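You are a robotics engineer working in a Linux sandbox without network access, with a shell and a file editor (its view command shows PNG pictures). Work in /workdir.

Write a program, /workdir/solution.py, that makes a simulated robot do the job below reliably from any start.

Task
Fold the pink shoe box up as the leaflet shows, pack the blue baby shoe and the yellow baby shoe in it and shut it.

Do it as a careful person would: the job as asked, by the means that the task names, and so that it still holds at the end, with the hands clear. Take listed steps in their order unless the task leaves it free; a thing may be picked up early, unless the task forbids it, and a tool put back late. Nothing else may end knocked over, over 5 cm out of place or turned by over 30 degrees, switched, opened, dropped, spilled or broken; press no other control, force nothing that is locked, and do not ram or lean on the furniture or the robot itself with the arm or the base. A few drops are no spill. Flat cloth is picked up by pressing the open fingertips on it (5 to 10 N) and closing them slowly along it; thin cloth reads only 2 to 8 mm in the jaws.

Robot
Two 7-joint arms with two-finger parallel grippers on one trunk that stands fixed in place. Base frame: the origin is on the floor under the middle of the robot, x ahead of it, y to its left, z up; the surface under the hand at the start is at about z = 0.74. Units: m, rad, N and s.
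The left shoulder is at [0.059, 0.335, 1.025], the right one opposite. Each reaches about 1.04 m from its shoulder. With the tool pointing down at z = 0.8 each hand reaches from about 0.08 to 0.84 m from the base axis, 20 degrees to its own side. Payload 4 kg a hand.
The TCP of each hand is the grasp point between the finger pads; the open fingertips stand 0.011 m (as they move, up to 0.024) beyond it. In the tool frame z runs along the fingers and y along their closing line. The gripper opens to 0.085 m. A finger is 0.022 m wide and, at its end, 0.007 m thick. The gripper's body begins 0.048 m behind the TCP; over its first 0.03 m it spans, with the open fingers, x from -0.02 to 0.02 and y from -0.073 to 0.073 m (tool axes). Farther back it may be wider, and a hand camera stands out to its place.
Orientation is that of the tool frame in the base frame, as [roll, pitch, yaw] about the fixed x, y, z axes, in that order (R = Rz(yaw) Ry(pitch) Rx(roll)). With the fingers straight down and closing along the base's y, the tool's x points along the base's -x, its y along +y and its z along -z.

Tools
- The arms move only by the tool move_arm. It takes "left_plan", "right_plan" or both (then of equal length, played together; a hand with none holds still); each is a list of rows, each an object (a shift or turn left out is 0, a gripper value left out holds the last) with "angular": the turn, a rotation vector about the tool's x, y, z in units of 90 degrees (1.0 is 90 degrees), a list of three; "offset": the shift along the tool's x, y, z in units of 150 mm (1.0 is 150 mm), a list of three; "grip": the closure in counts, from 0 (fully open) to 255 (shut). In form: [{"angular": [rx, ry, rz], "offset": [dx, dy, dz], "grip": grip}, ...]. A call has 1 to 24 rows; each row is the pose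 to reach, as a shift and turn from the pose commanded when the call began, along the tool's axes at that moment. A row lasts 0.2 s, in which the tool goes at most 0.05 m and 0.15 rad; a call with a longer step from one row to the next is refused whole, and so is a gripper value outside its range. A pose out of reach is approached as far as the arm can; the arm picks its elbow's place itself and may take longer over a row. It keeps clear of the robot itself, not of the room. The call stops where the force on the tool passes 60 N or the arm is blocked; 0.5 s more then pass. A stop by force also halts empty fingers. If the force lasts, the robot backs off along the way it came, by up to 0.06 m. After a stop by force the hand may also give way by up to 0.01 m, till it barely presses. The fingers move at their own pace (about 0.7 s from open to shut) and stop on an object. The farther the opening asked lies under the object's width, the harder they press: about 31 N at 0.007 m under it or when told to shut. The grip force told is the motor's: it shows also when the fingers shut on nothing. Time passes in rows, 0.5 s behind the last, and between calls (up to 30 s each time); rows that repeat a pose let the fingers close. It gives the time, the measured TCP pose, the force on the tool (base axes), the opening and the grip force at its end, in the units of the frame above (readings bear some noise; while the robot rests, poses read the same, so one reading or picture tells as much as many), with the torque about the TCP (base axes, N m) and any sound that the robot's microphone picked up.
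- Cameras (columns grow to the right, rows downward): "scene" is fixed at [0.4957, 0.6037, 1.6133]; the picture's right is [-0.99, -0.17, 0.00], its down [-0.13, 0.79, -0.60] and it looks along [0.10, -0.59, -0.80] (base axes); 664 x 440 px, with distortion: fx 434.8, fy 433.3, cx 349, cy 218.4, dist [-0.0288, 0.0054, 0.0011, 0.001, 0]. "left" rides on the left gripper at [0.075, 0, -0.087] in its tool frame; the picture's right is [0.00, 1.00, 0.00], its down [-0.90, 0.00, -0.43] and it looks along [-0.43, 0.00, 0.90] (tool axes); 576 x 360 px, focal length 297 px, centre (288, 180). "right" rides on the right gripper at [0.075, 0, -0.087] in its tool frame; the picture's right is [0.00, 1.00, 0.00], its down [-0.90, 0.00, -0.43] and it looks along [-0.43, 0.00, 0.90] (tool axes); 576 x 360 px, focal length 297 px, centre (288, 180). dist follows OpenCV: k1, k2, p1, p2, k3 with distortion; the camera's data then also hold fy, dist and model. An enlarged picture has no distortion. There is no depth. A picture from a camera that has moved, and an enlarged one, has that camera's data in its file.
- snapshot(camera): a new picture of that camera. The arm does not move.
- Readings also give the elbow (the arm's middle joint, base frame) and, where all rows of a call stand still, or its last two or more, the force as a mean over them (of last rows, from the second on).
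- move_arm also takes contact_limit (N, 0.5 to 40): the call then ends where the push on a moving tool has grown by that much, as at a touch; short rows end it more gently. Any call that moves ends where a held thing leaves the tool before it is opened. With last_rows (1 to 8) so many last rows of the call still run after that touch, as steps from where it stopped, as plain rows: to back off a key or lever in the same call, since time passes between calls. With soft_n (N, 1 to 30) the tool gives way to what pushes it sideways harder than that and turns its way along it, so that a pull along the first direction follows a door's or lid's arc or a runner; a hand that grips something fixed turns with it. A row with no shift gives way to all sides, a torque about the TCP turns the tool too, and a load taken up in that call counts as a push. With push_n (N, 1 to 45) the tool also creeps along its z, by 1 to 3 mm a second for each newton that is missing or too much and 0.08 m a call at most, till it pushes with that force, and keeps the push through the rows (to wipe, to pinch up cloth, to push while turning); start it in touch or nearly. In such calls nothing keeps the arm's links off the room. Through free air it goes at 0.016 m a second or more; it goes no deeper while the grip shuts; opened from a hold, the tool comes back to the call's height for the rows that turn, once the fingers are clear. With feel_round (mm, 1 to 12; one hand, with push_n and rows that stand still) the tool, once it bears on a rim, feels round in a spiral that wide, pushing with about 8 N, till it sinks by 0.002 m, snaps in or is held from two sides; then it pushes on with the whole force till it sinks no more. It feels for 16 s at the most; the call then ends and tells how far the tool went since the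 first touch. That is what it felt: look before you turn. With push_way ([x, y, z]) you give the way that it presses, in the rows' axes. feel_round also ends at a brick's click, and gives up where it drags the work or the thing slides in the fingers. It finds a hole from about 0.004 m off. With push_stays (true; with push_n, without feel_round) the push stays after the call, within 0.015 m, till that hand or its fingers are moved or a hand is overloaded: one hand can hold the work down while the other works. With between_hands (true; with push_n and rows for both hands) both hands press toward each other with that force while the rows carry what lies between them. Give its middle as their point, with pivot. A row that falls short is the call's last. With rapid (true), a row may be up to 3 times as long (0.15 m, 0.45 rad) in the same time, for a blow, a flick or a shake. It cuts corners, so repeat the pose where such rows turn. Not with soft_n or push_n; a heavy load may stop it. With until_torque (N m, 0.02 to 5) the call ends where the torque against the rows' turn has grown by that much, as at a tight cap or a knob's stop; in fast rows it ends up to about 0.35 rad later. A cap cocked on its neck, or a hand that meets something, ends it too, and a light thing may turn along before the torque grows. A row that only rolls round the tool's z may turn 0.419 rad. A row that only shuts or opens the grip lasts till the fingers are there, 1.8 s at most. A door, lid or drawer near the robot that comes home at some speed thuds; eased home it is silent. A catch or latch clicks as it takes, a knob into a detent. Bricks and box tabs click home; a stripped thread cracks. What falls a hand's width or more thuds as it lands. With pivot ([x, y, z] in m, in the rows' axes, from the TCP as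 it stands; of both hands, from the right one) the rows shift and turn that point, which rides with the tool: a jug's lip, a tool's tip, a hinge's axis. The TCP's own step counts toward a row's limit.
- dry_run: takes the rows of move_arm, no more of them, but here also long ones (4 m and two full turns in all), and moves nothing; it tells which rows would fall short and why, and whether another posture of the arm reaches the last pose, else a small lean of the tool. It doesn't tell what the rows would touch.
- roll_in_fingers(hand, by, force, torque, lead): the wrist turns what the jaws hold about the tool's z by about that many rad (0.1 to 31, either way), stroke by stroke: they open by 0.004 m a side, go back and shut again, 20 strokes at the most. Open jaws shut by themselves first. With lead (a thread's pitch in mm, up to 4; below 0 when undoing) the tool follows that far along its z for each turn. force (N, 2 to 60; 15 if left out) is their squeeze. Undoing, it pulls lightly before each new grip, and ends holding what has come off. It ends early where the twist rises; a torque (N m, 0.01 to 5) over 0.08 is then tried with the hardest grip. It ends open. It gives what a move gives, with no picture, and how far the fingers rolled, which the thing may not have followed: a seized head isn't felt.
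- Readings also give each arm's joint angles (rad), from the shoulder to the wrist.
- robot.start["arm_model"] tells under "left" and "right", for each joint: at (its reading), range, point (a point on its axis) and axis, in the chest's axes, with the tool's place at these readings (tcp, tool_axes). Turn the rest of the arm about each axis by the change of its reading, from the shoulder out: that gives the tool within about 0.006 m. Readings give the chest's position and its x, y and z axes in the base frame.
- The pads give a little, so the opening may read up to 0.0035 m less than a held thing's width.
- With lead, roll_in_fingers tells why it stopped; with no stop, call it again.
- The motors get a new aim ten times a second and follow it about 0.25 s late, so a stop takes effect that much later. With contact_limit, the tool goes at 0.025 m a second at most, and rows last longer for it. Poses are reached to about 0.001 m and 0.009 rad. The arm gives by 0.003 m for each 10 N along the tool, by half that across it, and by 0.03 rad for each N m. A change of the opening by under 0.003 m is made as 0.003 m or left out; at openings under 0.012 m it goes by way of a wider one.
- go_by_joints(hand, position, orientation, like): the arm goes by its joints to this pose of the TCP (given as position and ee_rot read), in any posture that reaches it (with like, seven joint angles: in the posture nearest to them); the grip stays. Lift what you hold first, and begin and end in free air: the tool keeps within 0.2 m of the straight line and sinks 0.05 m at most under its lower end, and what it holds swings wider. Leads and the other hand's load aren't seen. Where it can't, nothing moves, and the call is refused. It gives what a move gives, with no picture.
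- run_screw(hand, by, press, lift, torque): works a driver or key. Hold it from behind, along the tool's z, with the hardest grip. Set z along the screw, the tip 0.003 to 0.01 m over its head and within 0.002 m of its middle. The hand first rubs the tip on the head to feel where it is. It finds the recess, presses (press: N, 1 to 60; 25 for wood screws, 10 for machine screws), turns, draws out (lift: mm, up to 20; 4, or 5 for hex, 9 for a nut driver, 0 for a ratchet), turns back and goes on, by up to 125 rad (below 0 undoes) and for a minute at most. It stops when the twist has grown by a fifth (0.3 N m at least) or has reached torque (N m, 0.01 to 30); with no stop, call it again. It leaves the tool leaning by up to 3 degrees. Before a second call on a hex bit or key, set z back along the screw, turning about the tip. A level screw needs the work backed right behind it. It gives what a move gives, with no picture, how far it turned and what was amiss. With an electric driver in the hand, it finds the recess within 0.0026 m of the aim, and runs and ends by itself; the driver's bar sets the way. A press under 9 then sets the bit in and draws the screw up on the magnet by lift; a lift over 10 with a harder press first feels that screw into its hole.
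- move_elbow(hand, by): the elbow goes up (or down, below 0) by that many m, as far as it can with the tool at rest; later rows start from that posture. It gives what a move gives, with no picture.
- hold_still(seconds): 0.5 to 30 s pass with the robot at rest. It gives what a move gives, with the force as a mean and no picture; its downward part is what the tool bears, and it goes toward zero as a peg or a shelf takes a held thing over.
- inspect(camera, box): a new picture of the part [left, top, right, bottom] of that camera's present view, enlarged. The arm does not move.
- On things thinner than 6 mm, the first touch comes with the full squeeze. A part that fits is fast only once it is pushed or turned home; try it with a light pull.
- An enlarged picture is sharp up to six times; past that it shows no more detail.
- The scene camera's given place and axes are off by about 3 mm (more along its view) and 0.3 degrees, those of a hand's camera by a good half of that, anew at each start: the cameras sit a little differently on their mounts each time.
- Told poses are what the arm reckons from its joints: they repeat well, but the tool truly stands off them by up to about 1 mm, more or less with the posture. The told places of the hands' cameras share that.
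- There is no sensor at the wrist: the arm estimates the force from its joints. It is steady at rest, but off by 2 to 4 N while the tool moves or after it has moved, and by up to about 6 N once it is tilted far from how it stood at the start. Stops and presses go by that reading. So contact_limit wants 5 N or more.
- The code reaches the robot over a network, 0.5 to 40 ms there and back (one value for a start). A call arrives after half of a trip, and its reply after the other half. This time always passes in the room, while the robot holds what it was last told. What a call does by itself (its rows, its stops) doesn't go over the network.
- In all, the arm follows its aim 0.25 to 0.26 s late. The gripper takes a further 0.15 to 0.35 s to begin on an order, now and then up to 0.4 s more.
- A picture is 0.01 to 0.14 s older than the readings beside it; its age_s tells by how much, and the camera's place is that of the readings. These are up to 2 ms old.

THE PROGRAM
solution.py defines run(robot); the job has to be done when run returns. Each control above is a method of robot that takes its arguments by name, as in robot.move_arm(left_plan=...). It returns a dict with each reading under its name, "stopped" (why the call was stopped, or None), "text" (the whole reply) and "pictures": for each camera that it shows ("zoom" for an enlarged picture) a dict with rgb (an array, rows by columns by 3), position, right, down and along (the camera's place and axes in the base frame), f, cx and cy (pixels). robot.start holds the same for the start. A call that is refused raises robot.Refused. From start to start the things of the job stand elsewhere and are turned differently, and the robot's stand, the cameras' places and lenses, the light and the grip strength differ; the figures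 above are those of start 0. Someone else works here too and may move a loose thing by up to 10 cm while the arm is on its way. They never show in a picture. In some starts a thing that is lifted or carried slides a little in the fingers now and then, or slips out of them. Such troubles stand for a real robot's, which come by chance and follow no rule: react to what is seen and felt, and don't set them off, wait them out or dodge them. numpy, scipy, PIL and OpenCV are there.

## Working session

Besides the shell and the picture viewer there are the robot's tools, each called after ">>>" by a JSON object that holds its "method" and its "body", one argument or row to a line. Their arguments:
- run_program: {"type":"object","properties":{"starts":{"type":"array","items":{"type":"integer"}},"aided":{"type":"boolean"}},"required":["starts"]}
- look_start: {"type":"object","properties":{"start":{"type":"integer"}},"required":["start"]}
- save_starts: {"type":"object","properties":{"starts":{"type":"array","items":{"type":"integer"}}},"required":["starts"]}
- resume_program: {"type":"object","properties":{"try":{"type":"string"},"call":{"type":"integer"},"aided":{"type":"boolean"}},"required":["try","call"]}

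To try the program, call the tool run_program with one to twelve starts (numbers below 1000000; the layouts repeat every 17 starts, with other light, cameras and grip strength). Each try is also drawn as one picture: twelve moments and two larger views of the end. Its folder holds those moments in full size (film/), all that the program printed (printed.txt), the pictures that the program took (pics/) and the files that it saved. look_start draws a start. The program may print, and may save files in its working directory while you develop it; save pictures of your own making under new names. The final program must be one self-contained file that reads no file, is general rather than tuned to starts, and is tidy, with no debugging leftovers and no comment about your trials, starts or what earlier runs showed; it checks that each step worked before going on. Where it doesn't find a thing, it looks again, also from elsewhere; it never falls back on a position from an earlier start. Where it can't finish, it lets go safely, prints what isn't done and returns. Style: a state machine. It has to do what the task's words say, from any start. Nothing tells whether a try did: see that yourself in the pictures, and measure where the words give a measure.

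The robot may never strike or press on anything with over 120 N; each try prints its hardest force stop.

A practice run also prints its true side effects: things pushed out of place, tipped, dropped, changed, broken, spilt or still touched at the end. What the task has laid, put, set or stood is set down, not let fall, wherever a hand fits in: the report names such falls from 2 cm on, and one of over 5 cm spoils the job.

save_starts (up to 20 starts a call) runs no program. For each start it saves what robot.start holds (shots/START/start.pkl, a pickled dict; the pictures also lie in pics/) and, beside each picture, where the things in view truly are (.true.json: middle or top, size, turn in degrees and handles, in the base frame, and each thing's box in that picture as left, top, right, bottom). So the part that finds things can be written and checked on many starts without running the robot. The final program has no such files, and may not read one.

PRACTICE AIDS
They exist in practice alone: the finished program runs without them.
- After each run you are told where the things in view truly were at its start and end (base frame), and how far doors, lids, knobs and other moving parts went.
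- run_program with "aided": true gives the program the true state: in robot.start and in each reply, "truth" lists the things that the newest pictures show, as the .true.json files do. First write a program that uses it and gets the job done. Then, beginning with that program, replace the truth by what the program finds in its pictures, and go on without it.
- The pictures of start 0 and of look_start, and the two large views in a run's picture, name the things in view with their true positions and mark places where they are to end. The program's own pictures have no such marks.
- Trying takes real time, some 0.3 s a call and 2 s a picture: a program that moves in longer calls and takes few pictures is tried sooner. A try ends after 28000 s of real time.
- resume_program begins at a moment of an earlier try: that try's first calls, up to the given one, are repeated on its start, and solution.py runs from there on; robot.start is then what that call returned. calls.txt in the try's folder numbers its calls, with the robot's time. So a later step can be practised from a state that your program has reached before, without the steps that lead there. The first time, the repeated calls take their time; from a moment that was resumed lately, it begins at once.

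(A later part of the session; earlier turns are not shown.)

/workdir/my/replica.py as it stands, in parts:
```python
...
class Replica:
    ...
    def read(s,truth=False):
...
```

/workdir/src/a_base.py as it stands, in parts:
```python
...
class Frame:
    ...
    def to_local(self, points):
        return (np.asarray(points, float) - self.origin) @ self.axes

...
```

```bash
cd /workdir; cat src/c_steps.py
```

```text
# ---------------------------------------------------------------- the folding

def back_and_up(angle):
    """The u, w direction of a front panel that is folded up by this angle."""
    return np.array([-cos(angle), sin(angle)])


def on_inner_wall(front, slope, along):
    """A point on the inner wall's outside; `slope` is the sum of the three folds."""
    ridge = min(front + 82, front + 0.85 * (slope - front))
    return ([-FLOOR_U, SKIN] + WALL * back_and_up(front) + RIDGE * back_and_up(ridge)
            + (along - RIDGE) * back_and_up(slope) + SKIN * back_and_up(slope - 90))


ROLLED_OVER = on_inner_wall(84, 180, 42) - [0, 2]


def on_lid(back, slope, along, inward=0):
    """A u, w point beside the lid; `slope` is the sum of the two folds."""
    return np.array([FLOOR_U + WALL * cos(back) + along * cos(slope) - inward * sin(slope),
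                     SKIN + WALL * sin(back) + along * sin(slope) + inward * cos(slope)])


class Folder:
    """The motions that work on the box, which stands at `box`."""

    def __init__(self, arms, box, confirm):
        self.arms = arms
        self.box = box
        self.confirm = confirm

    def approach(self, goals, height=100):
        """Hovers, makes sure that the box is still there, and goes down."""
        self.arms.travel(goals, height)
        for hand in goals:
            self.arms.settle(hand, 70)
        self.confirm()
        self.arms.move({hand: [goal] for hand, goal in goals.items()})

    def hold_and_approach(self, hand, goal, spot, heading=180, lean=(0, 10), depth=9, height=100):
        """Brings a hand to its goal; the other one pins the card to the table."""
        holder = OTHER[hand]
        self.approach({hand: goal, holder: self.box.pose(holder, (*spot, 14), heading, lean)}, height)
        held = self.box.pose(holder, (*spot, -depth), heading, lean)
        self.arms.move({holder: [held]}, step=7)
        if abs(self.arms.give(holder)[2] - depth - 2 * SKIN - FINGER * sin(abs(lean[0]))) > 5:
            raise Trouble('the holding hand is not on the card')
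        return held

    def slide_to(self, goal, standing, height):
        """Slides the card to the goal between both hands; `standing` names the sides that are up."""
        def beside(frame, hand, out, w=-0.3):
            edge, lean = (FLOOR_V + SKIN, 14) if hand in standing else (FLOOR_V + SIDE, 0)
            tip = (0, edge + FINGER * cos(lean) + out + max(w, 0) * sin(lean), w)
            return frame.pose(hand, tip, 270, (0, lean), 70)

        start = self.box
        count = int(max(abs(goal.yaw - start.yaw) / 3, start.distance(goal) / 15)) + 1
        way = [start.toward(goal, share) for share in np.linspace(0, 1, count + 1)]
        self.approach({hand: beside(start, hand, 12, 15) for hand in HANDS}, height)
        self.arms.move({hand: [beside(start, hand, out) for out in (12, -4, -4)] for hand in HANDS}, step=6)
        self.arms.move({hand: [beside(frame, hand, -4) for frame in way]
                        + [beside(goal, hand, out) for out in (-4, -1, 5)]
                        + [beside(goal, hand, 5, 20)] for hand in HANDS})

    def fold_over(self, hand, u, hinge, width, top, spot):
        """Prises a panel up by its edge, gets under it and lays it over to `top`."""
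        def edge(out, w, lean):
            tip = (u, hinge + out + FINGER * cos(lean), w - FINGER * sin(lean))
            return self.box.pose(hand, tip, 270, (0, lean))

        def arc(angle, radius, under, lean):
            return edge(radius * cos(angle) + under * sin(angle),
                        SKIN + radius * sin(angle) - under * cos(angle), lean)

        move, holder, radius = self.arms.move, OTHER[hand], width - 9
        held = self.hold_and_approach(hand, edge(width + 8, 10, 0), spot, depth=13)
        braced = self.box.shifted(held, [0, 5 * SIGN[hand], 0])
        prise = [arc(angle, width - min(13, 17 - angle / 7), max(-0.2, 2 - angle / 4), 0) for angle in range(0, 61, 5)]
        move({hand: [edge(width + 8, -0.5, 0), edge(width, -0.5, 0)] + prise,
              holder: [held, held] + [braced] * (len(prise) - 1) + [held]}, step=6)
        move({hand: [arc(55, width + 4.5, 4, 0), edge(width + 6, 25, 12), edge(width + 6, 10.5, 25),
                     edge(width - 8, 10.5, 25), arc(40, radius, SKIN, 35)]}, step=12)
        over = [arc(angle, radius, SKIN, min(35, 73.5 - 0.35 * angle)) for angle in [*range(50, top - 5, 12), top]]
        move({hand: over}, step=12)
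        self.arms.wait(5)
        move({hand: over[-2:3:-2] + [arc(75, radius, 6, 35)]}, step=25)

    def fold_side(self, hand):
        self.fold_over(hand, -25, FLOOR_V, SIDE, 153, (30, 35))

    def fold_wing(self, hand):
        self.fold_over(hand, 218, LID_V, WING, 165, (158, 40))

    def fold_ears(self, hand, ears):
        """Swings ears in, each lying loosely between the jaws.

        `ears` lists their ends of the side (-1 front, 1 back) and angles.
        """
        def around(end, angle, gap, w=21.5, push=0):
            tip = (end * (SIDE_U + 45 * cos(angle)), FLOOR_V + 0.4 - 45 * sin(angle) - push, w)
            return self.box.pose(hand, tip, 270 + end * (90 - angle), (0, 1), gap)

        for number, (end, angle) in enumerate(ears):
            start = around(end, angle + 4, 44)
            if number == 0:
                self.hold_and_approach(hand, raised(start, 75), (240, 65), 180, (8, 12), 5)
            else:
                self.arms.travel({hand: start}, 75)
            self.arms.move({hand: [start]})
            swing = [around(end, a, 7) for a in [angle + 6] * 4 + [*np.linspace(angle + 12, 150, 11), 150]]
            self.arms.move({hand: swing}, step=50, turn=20)
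            self.arms.wait(3.5)
            back = [around(end, a, 7, push=push) for a, push in ((135, 0), (120, 1), (105, 2), (92, 2), (92, 2))]
            self.arms.move({hand: back + [around(end, 90, 24, push=2)] * 4 + [around(end, 90, 24, 76)]},
                           step=50, turn=20)

    def hold_for_front(self, hand, goal):
        return self.hold_and_approach(hand, goal, (26, 27), 360, (28, 0), 11, 120)

    def astride(self, hand, point, gap, lean=0):
        """The jaws stand across the front wall, the inner fingertip at this u, w point."""
        return self.box.pose(hand, (point[0] - gap / 2, 32, point[1]), 270, (0, lean), gap)

    def raise_front(self, hand):
        """Prises the front edge up in three strokes, each with the finger further under it."""
        def face(point, v=20):
            return self.box.pose(hand, (point[0] - FINGER, v, max(point[1], -0.3)))

        def stroke(under, way, v=20):
            return [face(on_inner_wall(front, slope, RIDGE + INNER) + [lead, -under], v) for front, slope, lead in way]

        def back_off(w):
            return [face((FRONT_END - 8, height)) for height in (self.arms.aim[hand][2] - TABLE_Z, w)]

        move, holder = self.arms.move, OTHER[hand]
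        held = self.hold_for_front(hand, face((FRONT_END - 10, 10)))
        braced = self.box.shifted(held, [-6, 0, 0])
        move({hand: [face((FRONT_END + ahead, w)) for ahead, w in ((-10, 1.5), (-2, 1.5), (1, 0), (8, -0.3))],
              holder: [held, held, held, braced]}, step=5)
        felt = 7.2 + self.arms.give(hand)[0]
        if abs(felt) < 5:
            self.box = self.box.moved(felt, 0)
        move({hand: stroke(1.5, ((0, 8, 8), (0, 16, 8.5), (1, 25, 8.5), (4, 35, 7.5), (7, 44, 6.5)))}, step=4)
        move({hand: back_off(1.5), holder: [held]}, step=12)
        move({hand: stroke(3.5, ((0, 5, -1), (0, 5, 6), (0, 16, 7), (2, 28, 6.5), (5, 42, 5.5), (8, 60, 4),
                                 (10, 84, 2.5))), holder: [held] + [braced] * 4 + [held]}, step=5)
        move({hand: back_off(6)}, step=15)
        move({hand: stroke(18, ((0, 26, 0), (3, 42, 2), (8, 62, 3), (13, 86, 3)), 32)}, step=6)
        move({hand: [face(on_inner_wall(front, front + 78, 40) + 1.5 * back_and_up(front + 168), 32)
                     for front in range(24, 85, 12)] + [face(ROLLED_OVER, 32)]}, step=6)

    def tuck_front(self, hand):
        """Turns the inner wall down over the ears while the outer finger keeps the front wall up."""
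        def tuck(front, slope, outer_finger):
            point = ([-FLOOR_U, SKIN] + WALL * back_and_up(front) + RIDGE * back_and_up(front + 70)
                     + 37 * back_and_up(slope) + back_and_up(slope + 90))
            return self.astride(hand, point, point[0] - outer_finger)

        move = self.arms.move
        move({hand: [self.astride(hand, ROLLED_OVER, 0)]})
        move({hand: [self.astride(hand, ROLLED_OVER, gap) for gap in np.linspace(8, ROLLED_OVER[0] + 104, 8)]}, step=5)
        move({hand: [tuck(80, 188, -104), tuck(80, 198, -102), tuck(80, 208, -96)]}, step=5)
        move({hand: [tuck(82, 215, -84), tuck(85, 225, -80), tuck(87, 235, -78)]}, step=5)
        if self.arms.give(hand)[2] > 11:
            raise Trouble('the inner wall is caught on an ear')
        move({hand: [self.astride(hand, (-48, w), 32) for w in (20, 10)]}, step=5)

    def reach_for_front(self, hand):
        self.hold_for_front(hand, self.astride(hand, (-46, 11), 44))

    def lock_front(self, hand):
        """Pinches the doubled wall, which brings the tabs to their slots, and presses them in."""
        def pinch(gap, lean=20, w=14, u=-69):
            return [self.astride(hand, (u + gap / 2, w), gap, lean)] * 4

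        def press(w, v=62):
            return self.box.pose(presser, (-69, v, w), 450, (0, 28))

        move, presser = self.arms.move, OTHER[hand]
        for _ in range(4):
            move({hand: pinch(32, 0, 11, -64)})
            move({hand: pinch(0, 0, 11, -66) * 2 + pinch(0, 0) + pinch(0)}, turn=4)
            if self.arms.width(hand) < 12:
                break
        if not 5 < self.arms.width(hand) < 12:
            raise Trouble('the inner wall is not against the front wall')
        move({hand: pinch(16)[:2],
              presser: [self.box.pose(presser, tip, 360, (28, 0)) for tip in ((35, 27, 30), (60, 40, 90))]})
        move({presser: [self.box.pose(presser, (20, 110, 100), 450, (10, 28)), press(100, 110), press(72)]},
             step=60, turn=18)
        for attempt in range(4):
            if attempt % 2:
                move({hand: pinch(0)})
            move({presser: [press(64), press(54), press(54)]}, step=5)
            if attempt:
                move({hand: pinch(0) + pinch(16)})
            move({presser: [press(44)] * 8}, step=3)
            move({presser: [press(70)]}, step=10)
            if self.arms.clicked:
                break
        move({hand: pinch(30)[:3] + [self.box.shifted(pinch(30)[0], [0, 20 * SIGN[hand], 90])],
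              presser: [press(80, 70)] * 3 + [press(120, 110)]}, step=20)

    def crease_flap(self, hand, top=104):
        """Bends the flap just so far that it stays springy and can hold the lid."""
        def edge(out, w, v):
            return self.box.pose(hand, (LID_END + out + FINGER, v, w), 180, (0, 6))

        def arc(angle, radius, under, v):
            return edge(radius * cos(angle) + under * sin(angle),
                        SKIN + radius * sin(angle) - under * cos(angle), v)

        def hook(angle):
            return edge(FLAP * cos(angle) + SKIN * sin(angle) - 2, FLAP * sin(angle) - 10.5, 60)

        move, holder, radius = self.arms.move, OTHER[hand], FLAP - 9
        held = self.hold_and_approach(hand, edge(FLAP + 8, 10, 30), (139, -15), 180, (-15, 8), 7)
        prise = [arc(angle, radius, max(-0.2, 1.8 - angle / 5), 30) for angle in range(5, 61, 5)]
        move({hand: [edge(out, -0.3, 30) for out in (FLAP + 8, FLAP, radius)] + prise,
              holder: [held, held, self.box.shifted(held, [6, 0, 0])]}, step=6)
        move({hand: [arc(55, FLAP + 4.5, 4, 30), edge(FLAP + 6, 25, 30), edge(FLAP + 6, 8, 60), edge(FLAP - 4, 8, 60)]
              + [hook(angle) for angle in (35, 50, 65, 80)] + [arc(top, 33, SKIN, 60)], holder: [held]}, step=10)
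        self.arms.wait(1)
        move({hand: [hook(70), hook(45), edge(38, 60, 60)]}, step=25)

    def raise_back(self, hand, start, top=84, lean=17):
        """Lifts the lid by a wing, which stands the back wall up."""
        def on_wing(back, gap, away=0):
            u, w = on_lid(back, back, 80 + away * sin(lean), 18 + away * cos(lean))
            return self.box.pose(hand, (u, LID_V - SKIN - 0.06 * away, w), 180, (lean - back, -4), gap)

        move = self.arms.move
        self.hold_and_approach(hand, on_wing(start, 36, 45), (-30, 30), 180, (-6, 8))
        move({hand: [on_wing(start, 36)] + [on_wing(start, 0)] * 5}, step=15)
        move({hand: [on_wing(back, 0) for back in np.linspace(start, top, 13)]}, step=25)
        self.arms.wait(4)
        move({hand: [on_wing(back, 0) for back in np.linspace(top, 44, 5)]
              + [on_wing(44, 36)] * 4 + [on_wing(44, 36, 50)]}, step=25)

    def shut_lid(self, hand, start, height, gap=84, v=38):
        """One hand swings the lid over; the other stops the box and tucks the flap in."""
        def across(lean):
            return np.array([cos(lean), -sin(lean)])

        def finger(point, lean, spin=0):
            half = gap / 2 + 3
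            u, w = point + half * sin(spin) * across(lean)
            return self.box.pose(hand, (u, v - half * cos(spin), w), 180 + spin, (lean, 0), gap)

        def behind(back, overlap, lean, clear=-1):
            corner = on_lid(back, back, LID, -SKIN)
            return finger(corner + (FINGER + clear) * across(lean) + overlap * across(lean + 90), lean)

        def push(slope, along, lean, spin=0):
            thickness = FINGER * cos(spin) + 3.5 * sin(spin)
            return finger(on_lid(90, slope, along, -SKIN) + thickness * across(lean), lean, spin)

        def clamp(ajar):
            return finger([FLOOR_U + SKIN, 42] - (gap + 3) * across(ajar + 8), ajar + 8, 90)

        def front(u, w, lean):
            return self.box.pose(helper, (u - FINGER * cos(lean), 0, w - FINGER * sin(lean)), 180, (-lean, 0), 76)

        def on_flap(ajar, bend, push_in=0):
            slope = 180 - ajar + bend
            point = on_lid(90, 180 - ajar, LID) + 26 * across(-slope) + SKIN * across(90 - slope)
            return front(*(point + push_in * across(ajar - 15)), 15)

        move, helper, wall = self.arms.move, OTHER[hand], -FLOOR_U - SKIN
        self.approach({helper: front(wall - 14, 40, 35), hand: behind(start, 22, -5, 24)}, height)
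        move({helper: [front(wall, 40, 35)], hand: [behind(start, 22, 0, 14)]}, step=10)
        move({hand: [behind(*way) for way in np.linspace((start, 22, 0), (70, 15, 14), 5)]}, step=15)
        move({hand: [behind(80, 17, 18), push(92, 116, 22), push(98, 104, 26), push(104, 92, 30),
                     push(110, 84, 32), push(118, 82, 34)]}, step=15)
        move({hand: [push(118 + k, 82, 34, 15 * k) for k in range(1, 7)]}, step=25)
        move({hand: [push(134, 82, 34, 90), push(144, 82, 34, 90), clamp(26)]}, step=15)
        move({helper: [front(-112, 50, 35), front(-118, 100, 25), front(-105, 135, 15)]}, step=25)
        move({helper: [on_flap(26, bend, 0.15 * max(0, bend - 60))
                       for bend in (20, 40, 55, 65, 75, 85, 95, 102, 108)]}, step=8)
        move({hand: [clamp(ajar) for ajar in (22, 18, 14)],
              helper: [on_flap(ajar, 108, 7) for ajar in (23, 19, 15)]}, step=6)
        move({helper: [on_flap(15, 108, -8), front(-115, 70, 15)]}, step=10)
        move({hand: [clamp(8), clamp(4)]}, step=5)
        if self.arms.give(hand)[2] > 3.5:
            raise Trouble('the flap is not inside the front wall')
        move({hand: [clamp(0), clamp(-4)]}, step=5)
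        self.arms.wait(8)
        move({hand: [self.box.shifted(clamp(-4), shift) for shift in ([3, 0, 9], [8, 0, 40])]}, step=6)
```

```bash
cd /workdir; cat src/d_job.py; cat src/dev_wrap.py; cat src/x4.py; cat src/res.sh
```

```text
# ------------------------------------------------------------------ the shoes

LANE = 38  # each shoe lies this far from the middle of the box
CARRY = 66  # lifted by this much, a shoe clears the walls
GRIPS = ((76, 9, 72), (60, 15, 47))  # gap, height of the fingertips, and the room needed to either side
SWEPT = ((-188, 310, 98), (-131, 131, 150), (134, 259, 137), (-55, 55, 190))  # u from, u to, v
WORKED_ON = SWEPT + ((100, 260, 180),)


def room(shoe, start, bench):
    """How far a shoe is from all that the card and the fingers pass over."""
    def gap(frame, areas):
        u, v, _ = frame.to_local(shoe.spine()).T
        return min(np.hypot(u - np.clip(u, low, high), np.maximum(abs(v) - half, 0)).min()
                   for low, high, half in areas)

    way = [start.toward(bench, share) for share in np.linspace(0, 1, 9)]
    return min(gap(bench, WORKED_ON), *(gap(frame, SWEPT) for frame in way)) - 25


def lane_of(shoe, box, slack=0):
    """The side of the box (1 left, -1 right) in which a shoe lies well, or 0."""
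    u, v, _ = box.to_local(shoe.spine()).T
    side = np.sign(v.mean())
    return side * np.all((abs(u - 3) < 43 + slack) & (abs(side * v - 45) < 21 + slack))


def within_walls(u, v):
    return (abs(u - 2) < 67) & (abs(v) < 95)


def find_grip(shoe, box, others):
    """A grip that keeps the fingers off the walls and the other shoe: its place along the shoe, gap and height."""
    for (gap, w, reach), along in product(GRIPS, (0, -15, 15, -28, 28)):
        hand = shoe.to_base([(along + x, y, 0) for x in (-14, 14) for y in np.linspace(-reach, reach, 7)])
        pads = shoe.to_base([(along + x, y * (gap / 2 + 7), 0) for x in (-11, 11) for y in (-1, 1)])
        u, v, _ = box.to_local(hand).T
        if ((within_walls(u, v).all() or np.all((u < -76) | (abs(v) > 98)))
                and all(other.distance_to(pads).min() > 24 for other in others)):
            return along, gap, w
    return None


def way_out(shoe, box, lane):
    """From where to where a shoe is dragged that lies too near a wall to be gripped."""
    u, v, _ = box.to_local(shoe.origin)
    if abs(v) < FLOOR_V and u > -FLOOR_U:
        way = (max(u, -48), np.clip(v, -78, 78)), box.to_local(lane.origin)[:2]
    else:
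        way = (u, np.sign(v) * max(abs(v) - 8, 113)), (u, np.sign(v) * 185)
    return [Frame(*box.moved(*place).origin[:2], shoe.yaw) for place in way]


class Carrier:
    """The motions of one hand that work on a shoe."""

    def __init__(self, arms, hand):
        self.arms = arms
        self.hand = hand

    def facing(self, place):
        """The place, turned end for end if the wrist reaches it better so."""
        sign = SIGN[self.hand]
        return Frame(*place.origin[:2], sign * wrap(sign * place.yaw, -25, 180))

    def over(self, place, w, gap):
        return np.array([*place.origin[:2], TABLE_Z + w, 180 + self.facing(place).yaw, 0, 0, gap])

    def go(self, *stops, **options):
        return self.arms.move({self.hand: [self.over(*stop) for stop in stops]}, **options)

    def height(self):
        return self.arms.actual(self.hand)[2] - TABLE_Z

    def hover(self, shoe, headroom):
        self.arms.travel({self.hand: self.over(shoe, 120, 76)}, headroom)
        self.go((shoe, 120, 76), (shoe, 120, 76))

    def carry(self, shoe, goal, floor, along, gap, w):
        """Picks a shoe up and sets it down at the goal, `floor` over the table."""
        along *= np.sign(cos(self.facing(shoe).yaw - shoe.yaw))
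        start, goal = self.facing(shoe).moved(along, 0), self.facing(goal).moved(along, 0)
        self.go((start, CARRY, gap), (start, CARRY, gap))
        if self.go((start, w + 2, gap), step=7, touch=12):
            raise Trouble('a finger met something beside the shoe')
        self.go((start, w, 50), *[(start, w, 0)] * 5, step=20)
        width = self.arms.width(self.hand)
        if not 22 < width < 56:
            raise Trouble('the shoe is not in the jaws')
        grip, clear = width - 10, CARRY + w
        self.go((start, w, grip), (start, clear, grip), (goal, clear, grip), (goal, clear - 16, grip),
                step=35, turn=12, carrying=True)
        self.go((goal, floor + w - 1, grip), step=7, touch=10, carrying=True)
        blocked = self.height() > floor + w + 19
        if blocked:
            self.go((goal, clear, grip), (start, clear, grip), step=35, turn=12, carrying=True)
            self.go((start, w, grip), step=7, touch=10, carrying=True)
        released = np.array([*self.arms.aim[self.hand][:6], width + 9])
        self.arms.move({self.hand: [released] * 4 + [raised(released, 70)]}, step=25)
        if blocked:
            raise Trouble('something is in the way of the shoe')

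    def drag(self, start, goal):
        """Bears lightly on a shoe with shut fingers and draws it toward the goal."""
        self.go(*[(start, 105, 0)] * 4)
        if self.go((start, 12, 0), step=7, touch=6):
            w = self.height() - 6
            self.go((start, w, 0), (goal, min(w, 26), 0), step=6)
        self.arms.move({self.hand: [raised(self.arms.aim[self.hand], 70)]}, step=25)


# ---------------------------------------------------------- the state machine

STATES = ('find', 'clear', 'square', 'calibrate', 'left side', 'right side', 'left ears', 'right ears',
          'front', 'left wing', 'right wing', 'flap', 'back', 'blue shoe', 'yellow shoe', 'lid')
COLOURS = ('blue', 'yellow')
TRIES = 5
BENCH_X = 387  # here the box's floor is on the table and the flap is within reach
VIEW_U = {'front': -40, 'left wing': 115, 'right wing': 115, 'flap': 115}  # where to look from
LOOKOUTS = ((470, 190), (410, 320), (530, 130), (520, 320))

# For each folding state, where its creases have to come to rest: least, usual, most.
RESTS = {'front': {'front': (82, 90, 100), 'ridge': (60, 90, 120), 'inner': (60, 90, 120)},
         'flap': {'flap': (36, 51, 90)},
         'back': {'back': (26, 36, 90), 'lid': (-20, 0, 60)},
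         'lid': {'back': (82, 89, 100), 'lid': (86, 93, 110), 'flap': (36, 86, 150)}}
for side in HANDS:
    ears = f'{side} front ear', f'{side} back ear'
    RESTS[f'{side} side'] = {f'{side} side': (78, 85, 105), **dict.fromkeys(ears, (-60, -12, 100))}
    RESTS[f'{side} ears'] = dict.fromkeys(ears, (70, 84, 115))
    RESTS[f'{side} wing'] = {f'{side} wing': (87, 94, 125)}
    RESTS['front'].update({f'{side} side': (78, 90, 105), ears[0]: (0, 90, 150)})
    RESTS['lid'][ears[1]] = 0, 90, 150


class Job:
    """Acts in one state, looks at the outcome, and goes to the first state that is not done."""

    def __init__(self, robot):
        self.robot = robot
        self.arms = Arms(robot)
        self.mounts = {camera: np.zeros(6) for camera in (*HANDS, 'scene')}
        self.views = []
        self.box = Box(Frame(470, 0, 0))
        self.box_seen = False
        self.last_action = None
        self.bench = None
        self.shoes = {}
        self.carried = set()
        self.done = set()
        self.tries = Counter()

    def run(self):
        state = 'find'
        while state and self.tries[state] < TRIES + 3 * (state not in RESTS):
            self.tries[state] += 1
            for step in (self.act, self.check):
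                try:
                    step(state)
                except (Trouble, self.robot.Refused) as trouble:
                    print(f'{state}: {trouble}')
                    self.let_go()
            state = next((state for state in STATES if not self.is_done(state)), None)
        if state:
            print('Not done:', ', '.join(STATES[STATES.index(state):]))
        else:
            print('The box is folded, packed and shut.')

    def is_done(self, state):
        if state == 'find':
            return self.box_seen and len(self.shoes) == len(COLOURS)
        if 'lid' in self.done:
            return True
        if state == 'clear':
            return not self.shoes_in_the_way()
        if state == 'square':
            return self.on_bench()
        if state.endswith('shoe'):
            return bool(self.tries['lid']) or self.packed(state.split()[0])
        if state.endswith('ears') and 'front' not in self.done:
            return state in self.done and self.at_rest(state, self.box)
        return state in self.done

    def act(self, state):
        *which, action = state.split()
        getattr(self, 'do_' + action)(*which)

    def check(self, state):
        if state != 'find':
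            self.last_action, self.box_seen = state, False
            x, y, _ = self.box.frame.origin
            self.view_from(Frame(x, y, 0), (VIEW_U.get(state, 10), 130, 215), 180, (10, 0))
            self.locate(HANDS)

    def in_shape(self, state, box):
        return all(least < box.folds.get(crease, 0) < most for crease, (least, _, most) in RESTS[state].items())

    def at_rest(self, state, box):
        return self.in_shape(state, box) and (state != 'front' or self.arms.clicked)

    # Looking

    def look(self, cameras):
        return [View(camera, self.robot.snapshot(camera=camera)['pictures'][camera], self.mounts[camera])
                for camera in cameras]

    def headroom(self):
        """A height at which the fingertips pass over the box."""
        return 245 if self.tries['lid'] else 195 if self.tries['back'] else 125

    def view_from(self, frame, tip, heading, lean):
        goals = {hand: frame.pose(hand, tip, heading, lean) for hand in HANDS}
        self.arms.travel(goals, self.headroom())
        for hand in HANDS:
            self.arms.settle(hand, 20 if heading == 180 else 180)

    def locate(self, cameras):
        """Takes pictures, finds the box and the shoes, and judges the last action by them."""
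        self.views = self.look(cameras)
        self.box_seen = self.locate_box(search=False) or self.locate_box(search=True)
        for colour in COLOURS:
            shoe = self.locate_shoe(self.views, colour)
            if shoe:
                self.shoes[colour] = shoe

    def locate_shoe(self, views, colour):
        found = [shoe for view in views for shoe in find_shoes(view, colour)]
        if not found and colour in self.carried:
            found = [sole for view in views for sole in find_soles(view)
                     if all(sole.distance(other) > 20 for other in self.other_shoes(colour))]
            found += [shoe for view in views for shoe in find_glimpses(view, colour)
                      if shoe.distance(self.box.frame) < 160]
        return min(found, key=lambda shoe: shoe.doubt, default=None)

    def other_shoes(self, colour):
        return [shoe for name, shoe in self.shoes.items() if name != colour]

    def locate_box(self, search):
        """Tries the shape that the last action should have left, then the shape before it."""
        close, state = self.views[:2], self.last_action
        hoped = {crease: usual for crease, (_, usual, _) in RESTS.get(state, {}).items()}
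        shapes = [{**self.box.folds, **hoped}] + [{**dict.fromkeys(hoped, 0), **self.box.folds}] * bool(hoped)
        seen = False
        for guess in [Box(self.box.frame, folds) for folds in shapes]:
            box = measure_box(close, search_box(self.views, guess) if search else guess, guess.folds if search else hoped)
            if is_seen(close, box):
                self.box, seen = box, True
                if hoped and self.at_rest(state, box):
                    self.done.add(state)
                    break
        return seen

    def confirm(self):
        views = self.look(HANDS)
        if all(max(view.misfit(box) for view in views) > 0.09
               for box in (refold(views, self.box, creases) for creases in ((), self.box.folds))):
            raise Trouble('the box has been moved')

    # What has to hold

    def worker(self):
        return 'left' if self.bench.origin[1] >= 0 else 'right'

    def on_bench(self):
        u, v, _ = self.bench.to_local(self.box.frame.origin)
        return bool(self.tries['square']) and -7 < u < 15 and abs(v) < 22 and abs(self.box.frame.yaw) < 5

    def shoes_in_the_way(self):
        if 'back' in self.done:
            return []
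        start = self.box.frame
        return [colour for colour, shoe in self.shoes.items()
                if room(shoe, start, start if self.on_bench() else self.bench) < 5]

    def packed(self, colour):
        shoe, slack = self.shoes[colour], 0 if self.tries[colour + ' shoe'] < 4 else 12
        apart = all(other.distance_to(shoe.spine()).min() > 30 for other in self.other_shoes(colour))
        return bool(lane_of(shoe, self.box.frame, slack)) and apart and shoe.doubt < ROUGH

    # The states

    def folder(self):
        return Folder(self.arms, self.box.frame, self.confirm)

    def do_find(self):
        x, y = LOOKOUTS[(self.tries['find'] - 1) % len(LOOKOUTS)]
        self.view_from(Frame(x, 0, 0), (0, y, 300), 180, (15, 0))
        self.locate((*HANDS, 'scene'))
        if self.bench is None and self.is_done('find'):
            def merit(bench):
                least = min(room(shoe, self.box.frame, bench) for shoe in self.shoes.values())
                return min(least, 25) - 0.1 * abs(bench.origin[1])

            self.bench = max((Frame(BENCH_X, y, 0) for y in range(-30, 31, 5)), key=merit)

    def do_clear(self):
        colour = self.shoes_in_the_way()[0]
        shoe = self.shoes[colour]

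        def is_free(spot):
            points = spot.to_base([(u, v, 0) for u in range(-60, 61, 20) for v in range(-60, 61, 20)])
            bare = np.max([sample(np.float32(view.table), view.project(points)) for view in self.views], 0) > 0.5
            own = shoe.distance_to(points) < 45
            return room(spot, self.box.frame, self.bench) > 22 and (bare | own).mean() > 0.95

        side = np.sign(shoe.origin[1] - self.box.frame.origin[1])
        spots = [Shoe(x, side * y, 0) for x in range(370, 541, 20) for y in range(190, 421, 10)]
        spot = next(filter(is_free, sorted(spots, key=shoe.distance)), None)
        if spot is None:
            self.shoes.pop(colour)
            raise Trouble('no free place in view for the shoe')
        self.move_shoe(colour, spot, 0)

    def do_square(self):
        self.folder().slide_to(self.bench, [hand for hand in HANDS if f'{hand} side' in self.done], self.headroom())
        self.box = Box(self.bench, self.box.folds)

    def do_calibrate(self):
        """Views of the flat blank from two directions tell how the cameras sit on the hands."""
        views = self.views[:2]
        self.view_from(self.box.frame, (60, 130, 190), 270, (0, 25))
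        views += self.look(HANDS)
        box = fit_box(views, self.box, calibrate=True)
        if max(view.misfit(box) for view in views) > 0.03:
            raise Trouble('the box has been moved')
        self.mounts.update({view.camera: view.mount for view in views})
        self.done.add('calibrate')

    def do_side(self, hand):
        self.folder().fold_side(hand)

    def do_ears(self, hand):
        ears = [(end, self.box.folds[f'{hand} {name} ear']) for end, name in ((-1, 'front'), (1, 'back'))]
        self.folder().fold_ears(hand, [(end, angle) for end, angle in ears if not 76 < angle < 110])

    def do_front(self):
        folder, hand = self.folder(), self.worker()
        if self.in_shape('front', self.box):
            folder.reach_for_front(hand)
        else:
            self.arms.clicked = False
            folder.raise_front(hand)
            folder.tuck_front(hand)
        folder.lock_front(hand)

    def do_wing(self, hand):
        self.folder().fold_wing(hand)

    def do_flap(self):
        self.folder().crease_flap(self.worker())

    def do_back(self):
        self.folder().raise_back(self.worker(), max(0, self.box.folds.get('back', 0)))

    def do_shoe(self, colour):
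        frame = self.box.frame
        taken = sum(lane_of(shoe, frame, 12) for shoe in self.other_shoes(colour))
        side = -taken or np.sign(frame.to_local(self.shoes[colour].origin)[1])
        self.move_shoe(colour, frame.moved(3, side * LANE), 2 * SKIN)

    def do_lid(self):
        u, w = on_lid(self.box.folds['back'], self.box.folds['back'] + self.box.folds['lid'], LID)
        start = min(np.degrees(np.arctan2(w, u - FLOOR_U)) - 3, 68)
        self.folder().shut_lid(self.worker(), start, 185 if self.tries['lid'] == 1 else 245)

    def move_shoe(self, colour, goal, floor):
        shoe, frame = self.shoes.pop(colour), self.box.frame
        hand = 'left' if shoe.origin[1] + goal.origin[1] > 2 * frame.origin[1] else 'right'
        carrier = Carrier(self.arms, hand)
        carrier.hover(shoe, self.headroom())
        views = self.look([hand])
        if views[0].misfit(self.box) > 0.15:
            raise Trouble('the box has been moved')
        seen, grip = self.locate_shoe(views, colour), None
        if seen and seen.doubt < ROUGH and seen.distance(shoe) < 30:
            shoe, grip = seen, find_grip(seen, frame, self.other_shoes(colour))
        if grip:
            self.carried.add(colour)
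            carrier.carry(shoe, goal, floor, *grip)
        elif abs(frame.to_local(shoe.origin)[1]) < 160:
            carrier.drag(*way_out(shoe, frame, goal))
        else:
            raise Trouble('the shoe has been moved')

    def let_go(self):
        """Opens fingers that pinch something and lifts the hands off the work, the upper one first."""
        for hand in sorted(HANDS, key=lambda hand: -self.arms.actual(hand)[2]):
            width = self.arms.width(hand)
            pose = np.array([*self.arms.actual(hand)[:6], min(width + 10, 85) if width > 1.5 else 0])
            try:
                self.arms.move({hand: [pose] * 4 + [raised(pose, 125)]}, step=15)
            except (Trouble, self.robot.Refused) as trouble:
                print(f'letting go: {trouble}')


def run(robot):
    Job(robot).run()


import pickle, traceback
np.set_printoptions(precision=1,suppress=True,linewidth=200)
SPY=[True]
def short(n): return ''.join(w[0] for w in n.split()).upper() if ' ' in n else n
def instrument(job):
    robot=job.robot; arms=job.arms; note=arms.note; mv=arms.move; look=job.look; check=job.check; k=[0]; prev={}; cur=['']
    def log(*a):
        with open('log.txt','a') as f: print(*a,file=f)
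    def logged(reading):
        note(reading)
        extra=[l[:90] for l in reading['text'].split('\n') if not l.startswith(('stops so far','time','left_','right_','chest','left joints','right joints'))]
        if extra: log('  TEXT',robot._n,extra)
    arms.note=logged
    def move(*a,**kw):
        try: return mv(*a,**kw)
        finally:
            for h in a[0]:
                R=arms.reading
                log(robot._n,R['time'],h[0],'q',arms.aim[h],'give',arms.give(h),'w',round(arms.width(h),1),'F',np.array(R[h+'_force']),'j',np.degrees(R.get(h+'_joint angles',[0])).round().astype(int))
            if 'truth' in robot.start and SPY[0]: spy()
    seen={}
    def spy(cams=('scene',)):
        T={}
        for c in cams: T.update({x['name'].replace('pink shoe box ',''):x for x in robot.snapshot(camera=c)['truth']})
        now={n:t['now'] for n,t in T.items() if 'now' in t}
        b=T.get('pink shoe box')
        log('  TRUE',b and (np.array(b['centre'])*1000,round(b['yaw']+90,1)),' '.join(f'{short(n)}={a:.0f}' for n,a in sorted(now.items()) if abs(a-seen.get(n,0))>1))
        seen.update(now)
    job.spy=spy
    arms.move=move
    snap=robot.snapshot; pics={}
    class Tap:
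        def __getattr__(s,n): return getattr(robot,n)
        def snapshot(s,camera):
            r=snap(camera=camera); pics[camera]=r['pictures'][camera]; return r
    job.robot=Tap()
    def state(): return dict(frame=(*job.box.frame.origin[:2],job.box.frame.yaw),folds=dict(job.box.folds),mounts=dict(job.mounts),done=set(job.done),tries=dict(job.tries),bench=job.bench and tuple(job.bench.origin[:2]),shoes={c:(*s.origin[:2],s.yaw) for c,s in job.shoes.items()},n=robot._n)
    def look2(cams):
        pics.clear(); V=look(cams); k[0]+=1
        pickle.dump(dict(pics=dict(pics),state=state()),open(f'v{k[0]:02d}.pkl','wb'))
        log('LOOK',k[0],'n',robot._n,'misfit before',[round(float(v.misfit(job.box)),3) for v in V]); return V
    job.look=look2
    def check2(st):
        try: check(st)
        finally:
            b=job.box; sh={c:np.array([*b.frame.to_local(s.origin)[:2],wrap(s.yaw-b.frame.yaw,-90,180)]).round().astype(int) for c,s in job.shoes.items()}
            log('STATE',st,'v',k[0],'n',robot._n,'t',arms.reading['time'],'seen',job.box_seen,'ok',st in job.done,b.frame.origin[:2],round(b.frame.yaw,1),' '.join(f'{short(n)}={a:.0f}' for n,a in b.folds.items() if abs(a-prev.get(n,999))>1.5),*[f'{c[0]}{x}' for c,x in sh.items()],'mis',[round(float(v.misfit(b)),3) for v in job.views[:2]],'agr',int(agreement(job.views[:2],b)))
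            prev.update(b.folds); pickle.dump(state(),open(f'state{robot._n}.pkl','wb'))
    job.check=check2
    return job
def restore(job,s):
    job.box=Box(Frame(*s['frame']),s['folds']); job.box_seen=True; job.mounts=s['mounts']; job.done=set(s['done']); job.tries=Counter(s['tries'])
    job.carried=set(COLOURS); job.bench=Frame(*s['bench'],0); job.shoes={c:Shoe(*x) for c,x in s['shoes'].items()}
def run(robot):
    try: instrument(Job(robot)).run()
    except Exception: print(traceback.format_exc()[-900:])

def drop(job,colour,u,v,yaw,speed=35):
    """carries a shoe toward the box and lets it fall at u, v"""
    arms=job.arms; shoe=job.shoes.pop(colour); f=job.box.frame
    hand='left' if shoe.origin[1]>f.origin[1] else 'right'; c=Carrier(arms,hand)
    c.hover(shoe,195); view,=job.look([hand]); job.carried.add(colour); s=job.locate_shoe([view],colour)
    c.go((s,62,76),(s,9,76),(s,9,76)); c.go(*[(s,9,0)]*5)
    g=Frame(*f.moved(u,v).origin[:2],f.yaw+yaw)
    c.go((s,80,30),(g,80,30),(g,80,30),step=35,turn=12); c.go(*[(g,80,70)]*5)
    tell(job,colour,'dropped')
    job.check(colour+' shoe')
def tell(job,colour,what):
    T={}
    for cam in ('scene','left','right'): T.update({x['name']:x for x in job.robot.snapshot(camera=cam)['truth']})
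    s=T.get(colour+' baby shoe'); f=job.box.frame
    with open('fine.txt','a') as o: print(job.robot._n,what,colour,s and (f.to_local(np.array(s['centre'])*1000),round(wrap(s['yaw']-f.yaw,-90,180)),'tilt',s.get('tilt')),file=o)
def watch(job):
    SPY[0]=False; mv=job.move_shoe
    def move_shoe(colour,*a):
        try: mv(colour,*a); what='ok'
        except Trouble as t: what=str(t)[:40]; raise
        finally: tell(job,colour,what)
    job.move_shoe=move_shoe
def survey(job,drops):
    watch(job); job.do_lid=lambda: 1/0
    job.check('square')
    for colour,*where in drops:
        if colour not in job.shoes or abs(job.box.frame.to_local(job.shoes[colour].origin)[1])<96:
            job.move_shoe(colour,job.box.frame.moved(20,230*(1 if colour=='blue' else -1)),0); job.check('square')
        drop(job,colour,*where)
        st=colour+' shoe'; job.done.discard(st); job.tries[st]=0
        for k in range(5):
            if colour not in job.shoes: 
                job.tries['find']+=1; job.act('find')
                if colour not in job.shoes: tell(job,colour,'LOST'); return
            if job.is_done(st): break
            job.tries[st]+=1
            try: job.act(st)
            except Trouble as t: job.let_go()
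            job.check(st)
        else: return
#!/bin/bash
# res.sh RUN N [extra.py]: dev build that resumes with the state saved as stateN.pkl (resume at call N-1); extra.py defines go(job)
cd /workdir/src
python3 - "$1" "$2" > /tmp/res_state.py <<'P'
import sys,pickle,numpy as np
s=pickle.load(open(f'/workdir/runs/{sys.argv[1]}/state{sys.argv[2]}.pkl','rb'))
def plain(x):
    if isinstance(x,dict): return {k:plain(v) for k,v in x.items()}
    if isinstance(x,set): return sorted(x)
    if isinstance(x,(tuple,list,np.ndarray)): return [plain(v) for v in x]
    return float(x) if isinstance(x,np.floating) else x
print('\nSAVED=',plain(s))
print('''SAVED['mounts']={k:np.array(v) for k,v in SAVED['mounts'].items()}
def go(job):
    job.check('square'); job.run()
def run(robot):
    try:
        job=instrument(Job(robot)); restore(job,SAVED); go(job)
    except Exception: print(traceback.format_exc()[-900:])
''')
P
./mk.sh dev_wrap.py /tmp/res_state.py $3
```

```bash
cd /workdir/src; python3 - <<'P'
s=open('d_job.py').read()
s=s.replace("way = (max(u, -48), np.clip(v, -78, 78)), box.to_local(lane.origin)[:2]","way = (max(u, -48), np.clip(v + 9 * np.sign(v), -81, 81)), box.to_local(lane.origin)[:2]")
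open('d_job.py','w').write(s)
P
./mk.sh dev_wrap.py; awk 'length>120{print FILENAME": "FNR": "length}' a_base.py b_vision.py c_steps.py d_job.py; nproc
```

```text
d_job.py: 247: 122
2
```

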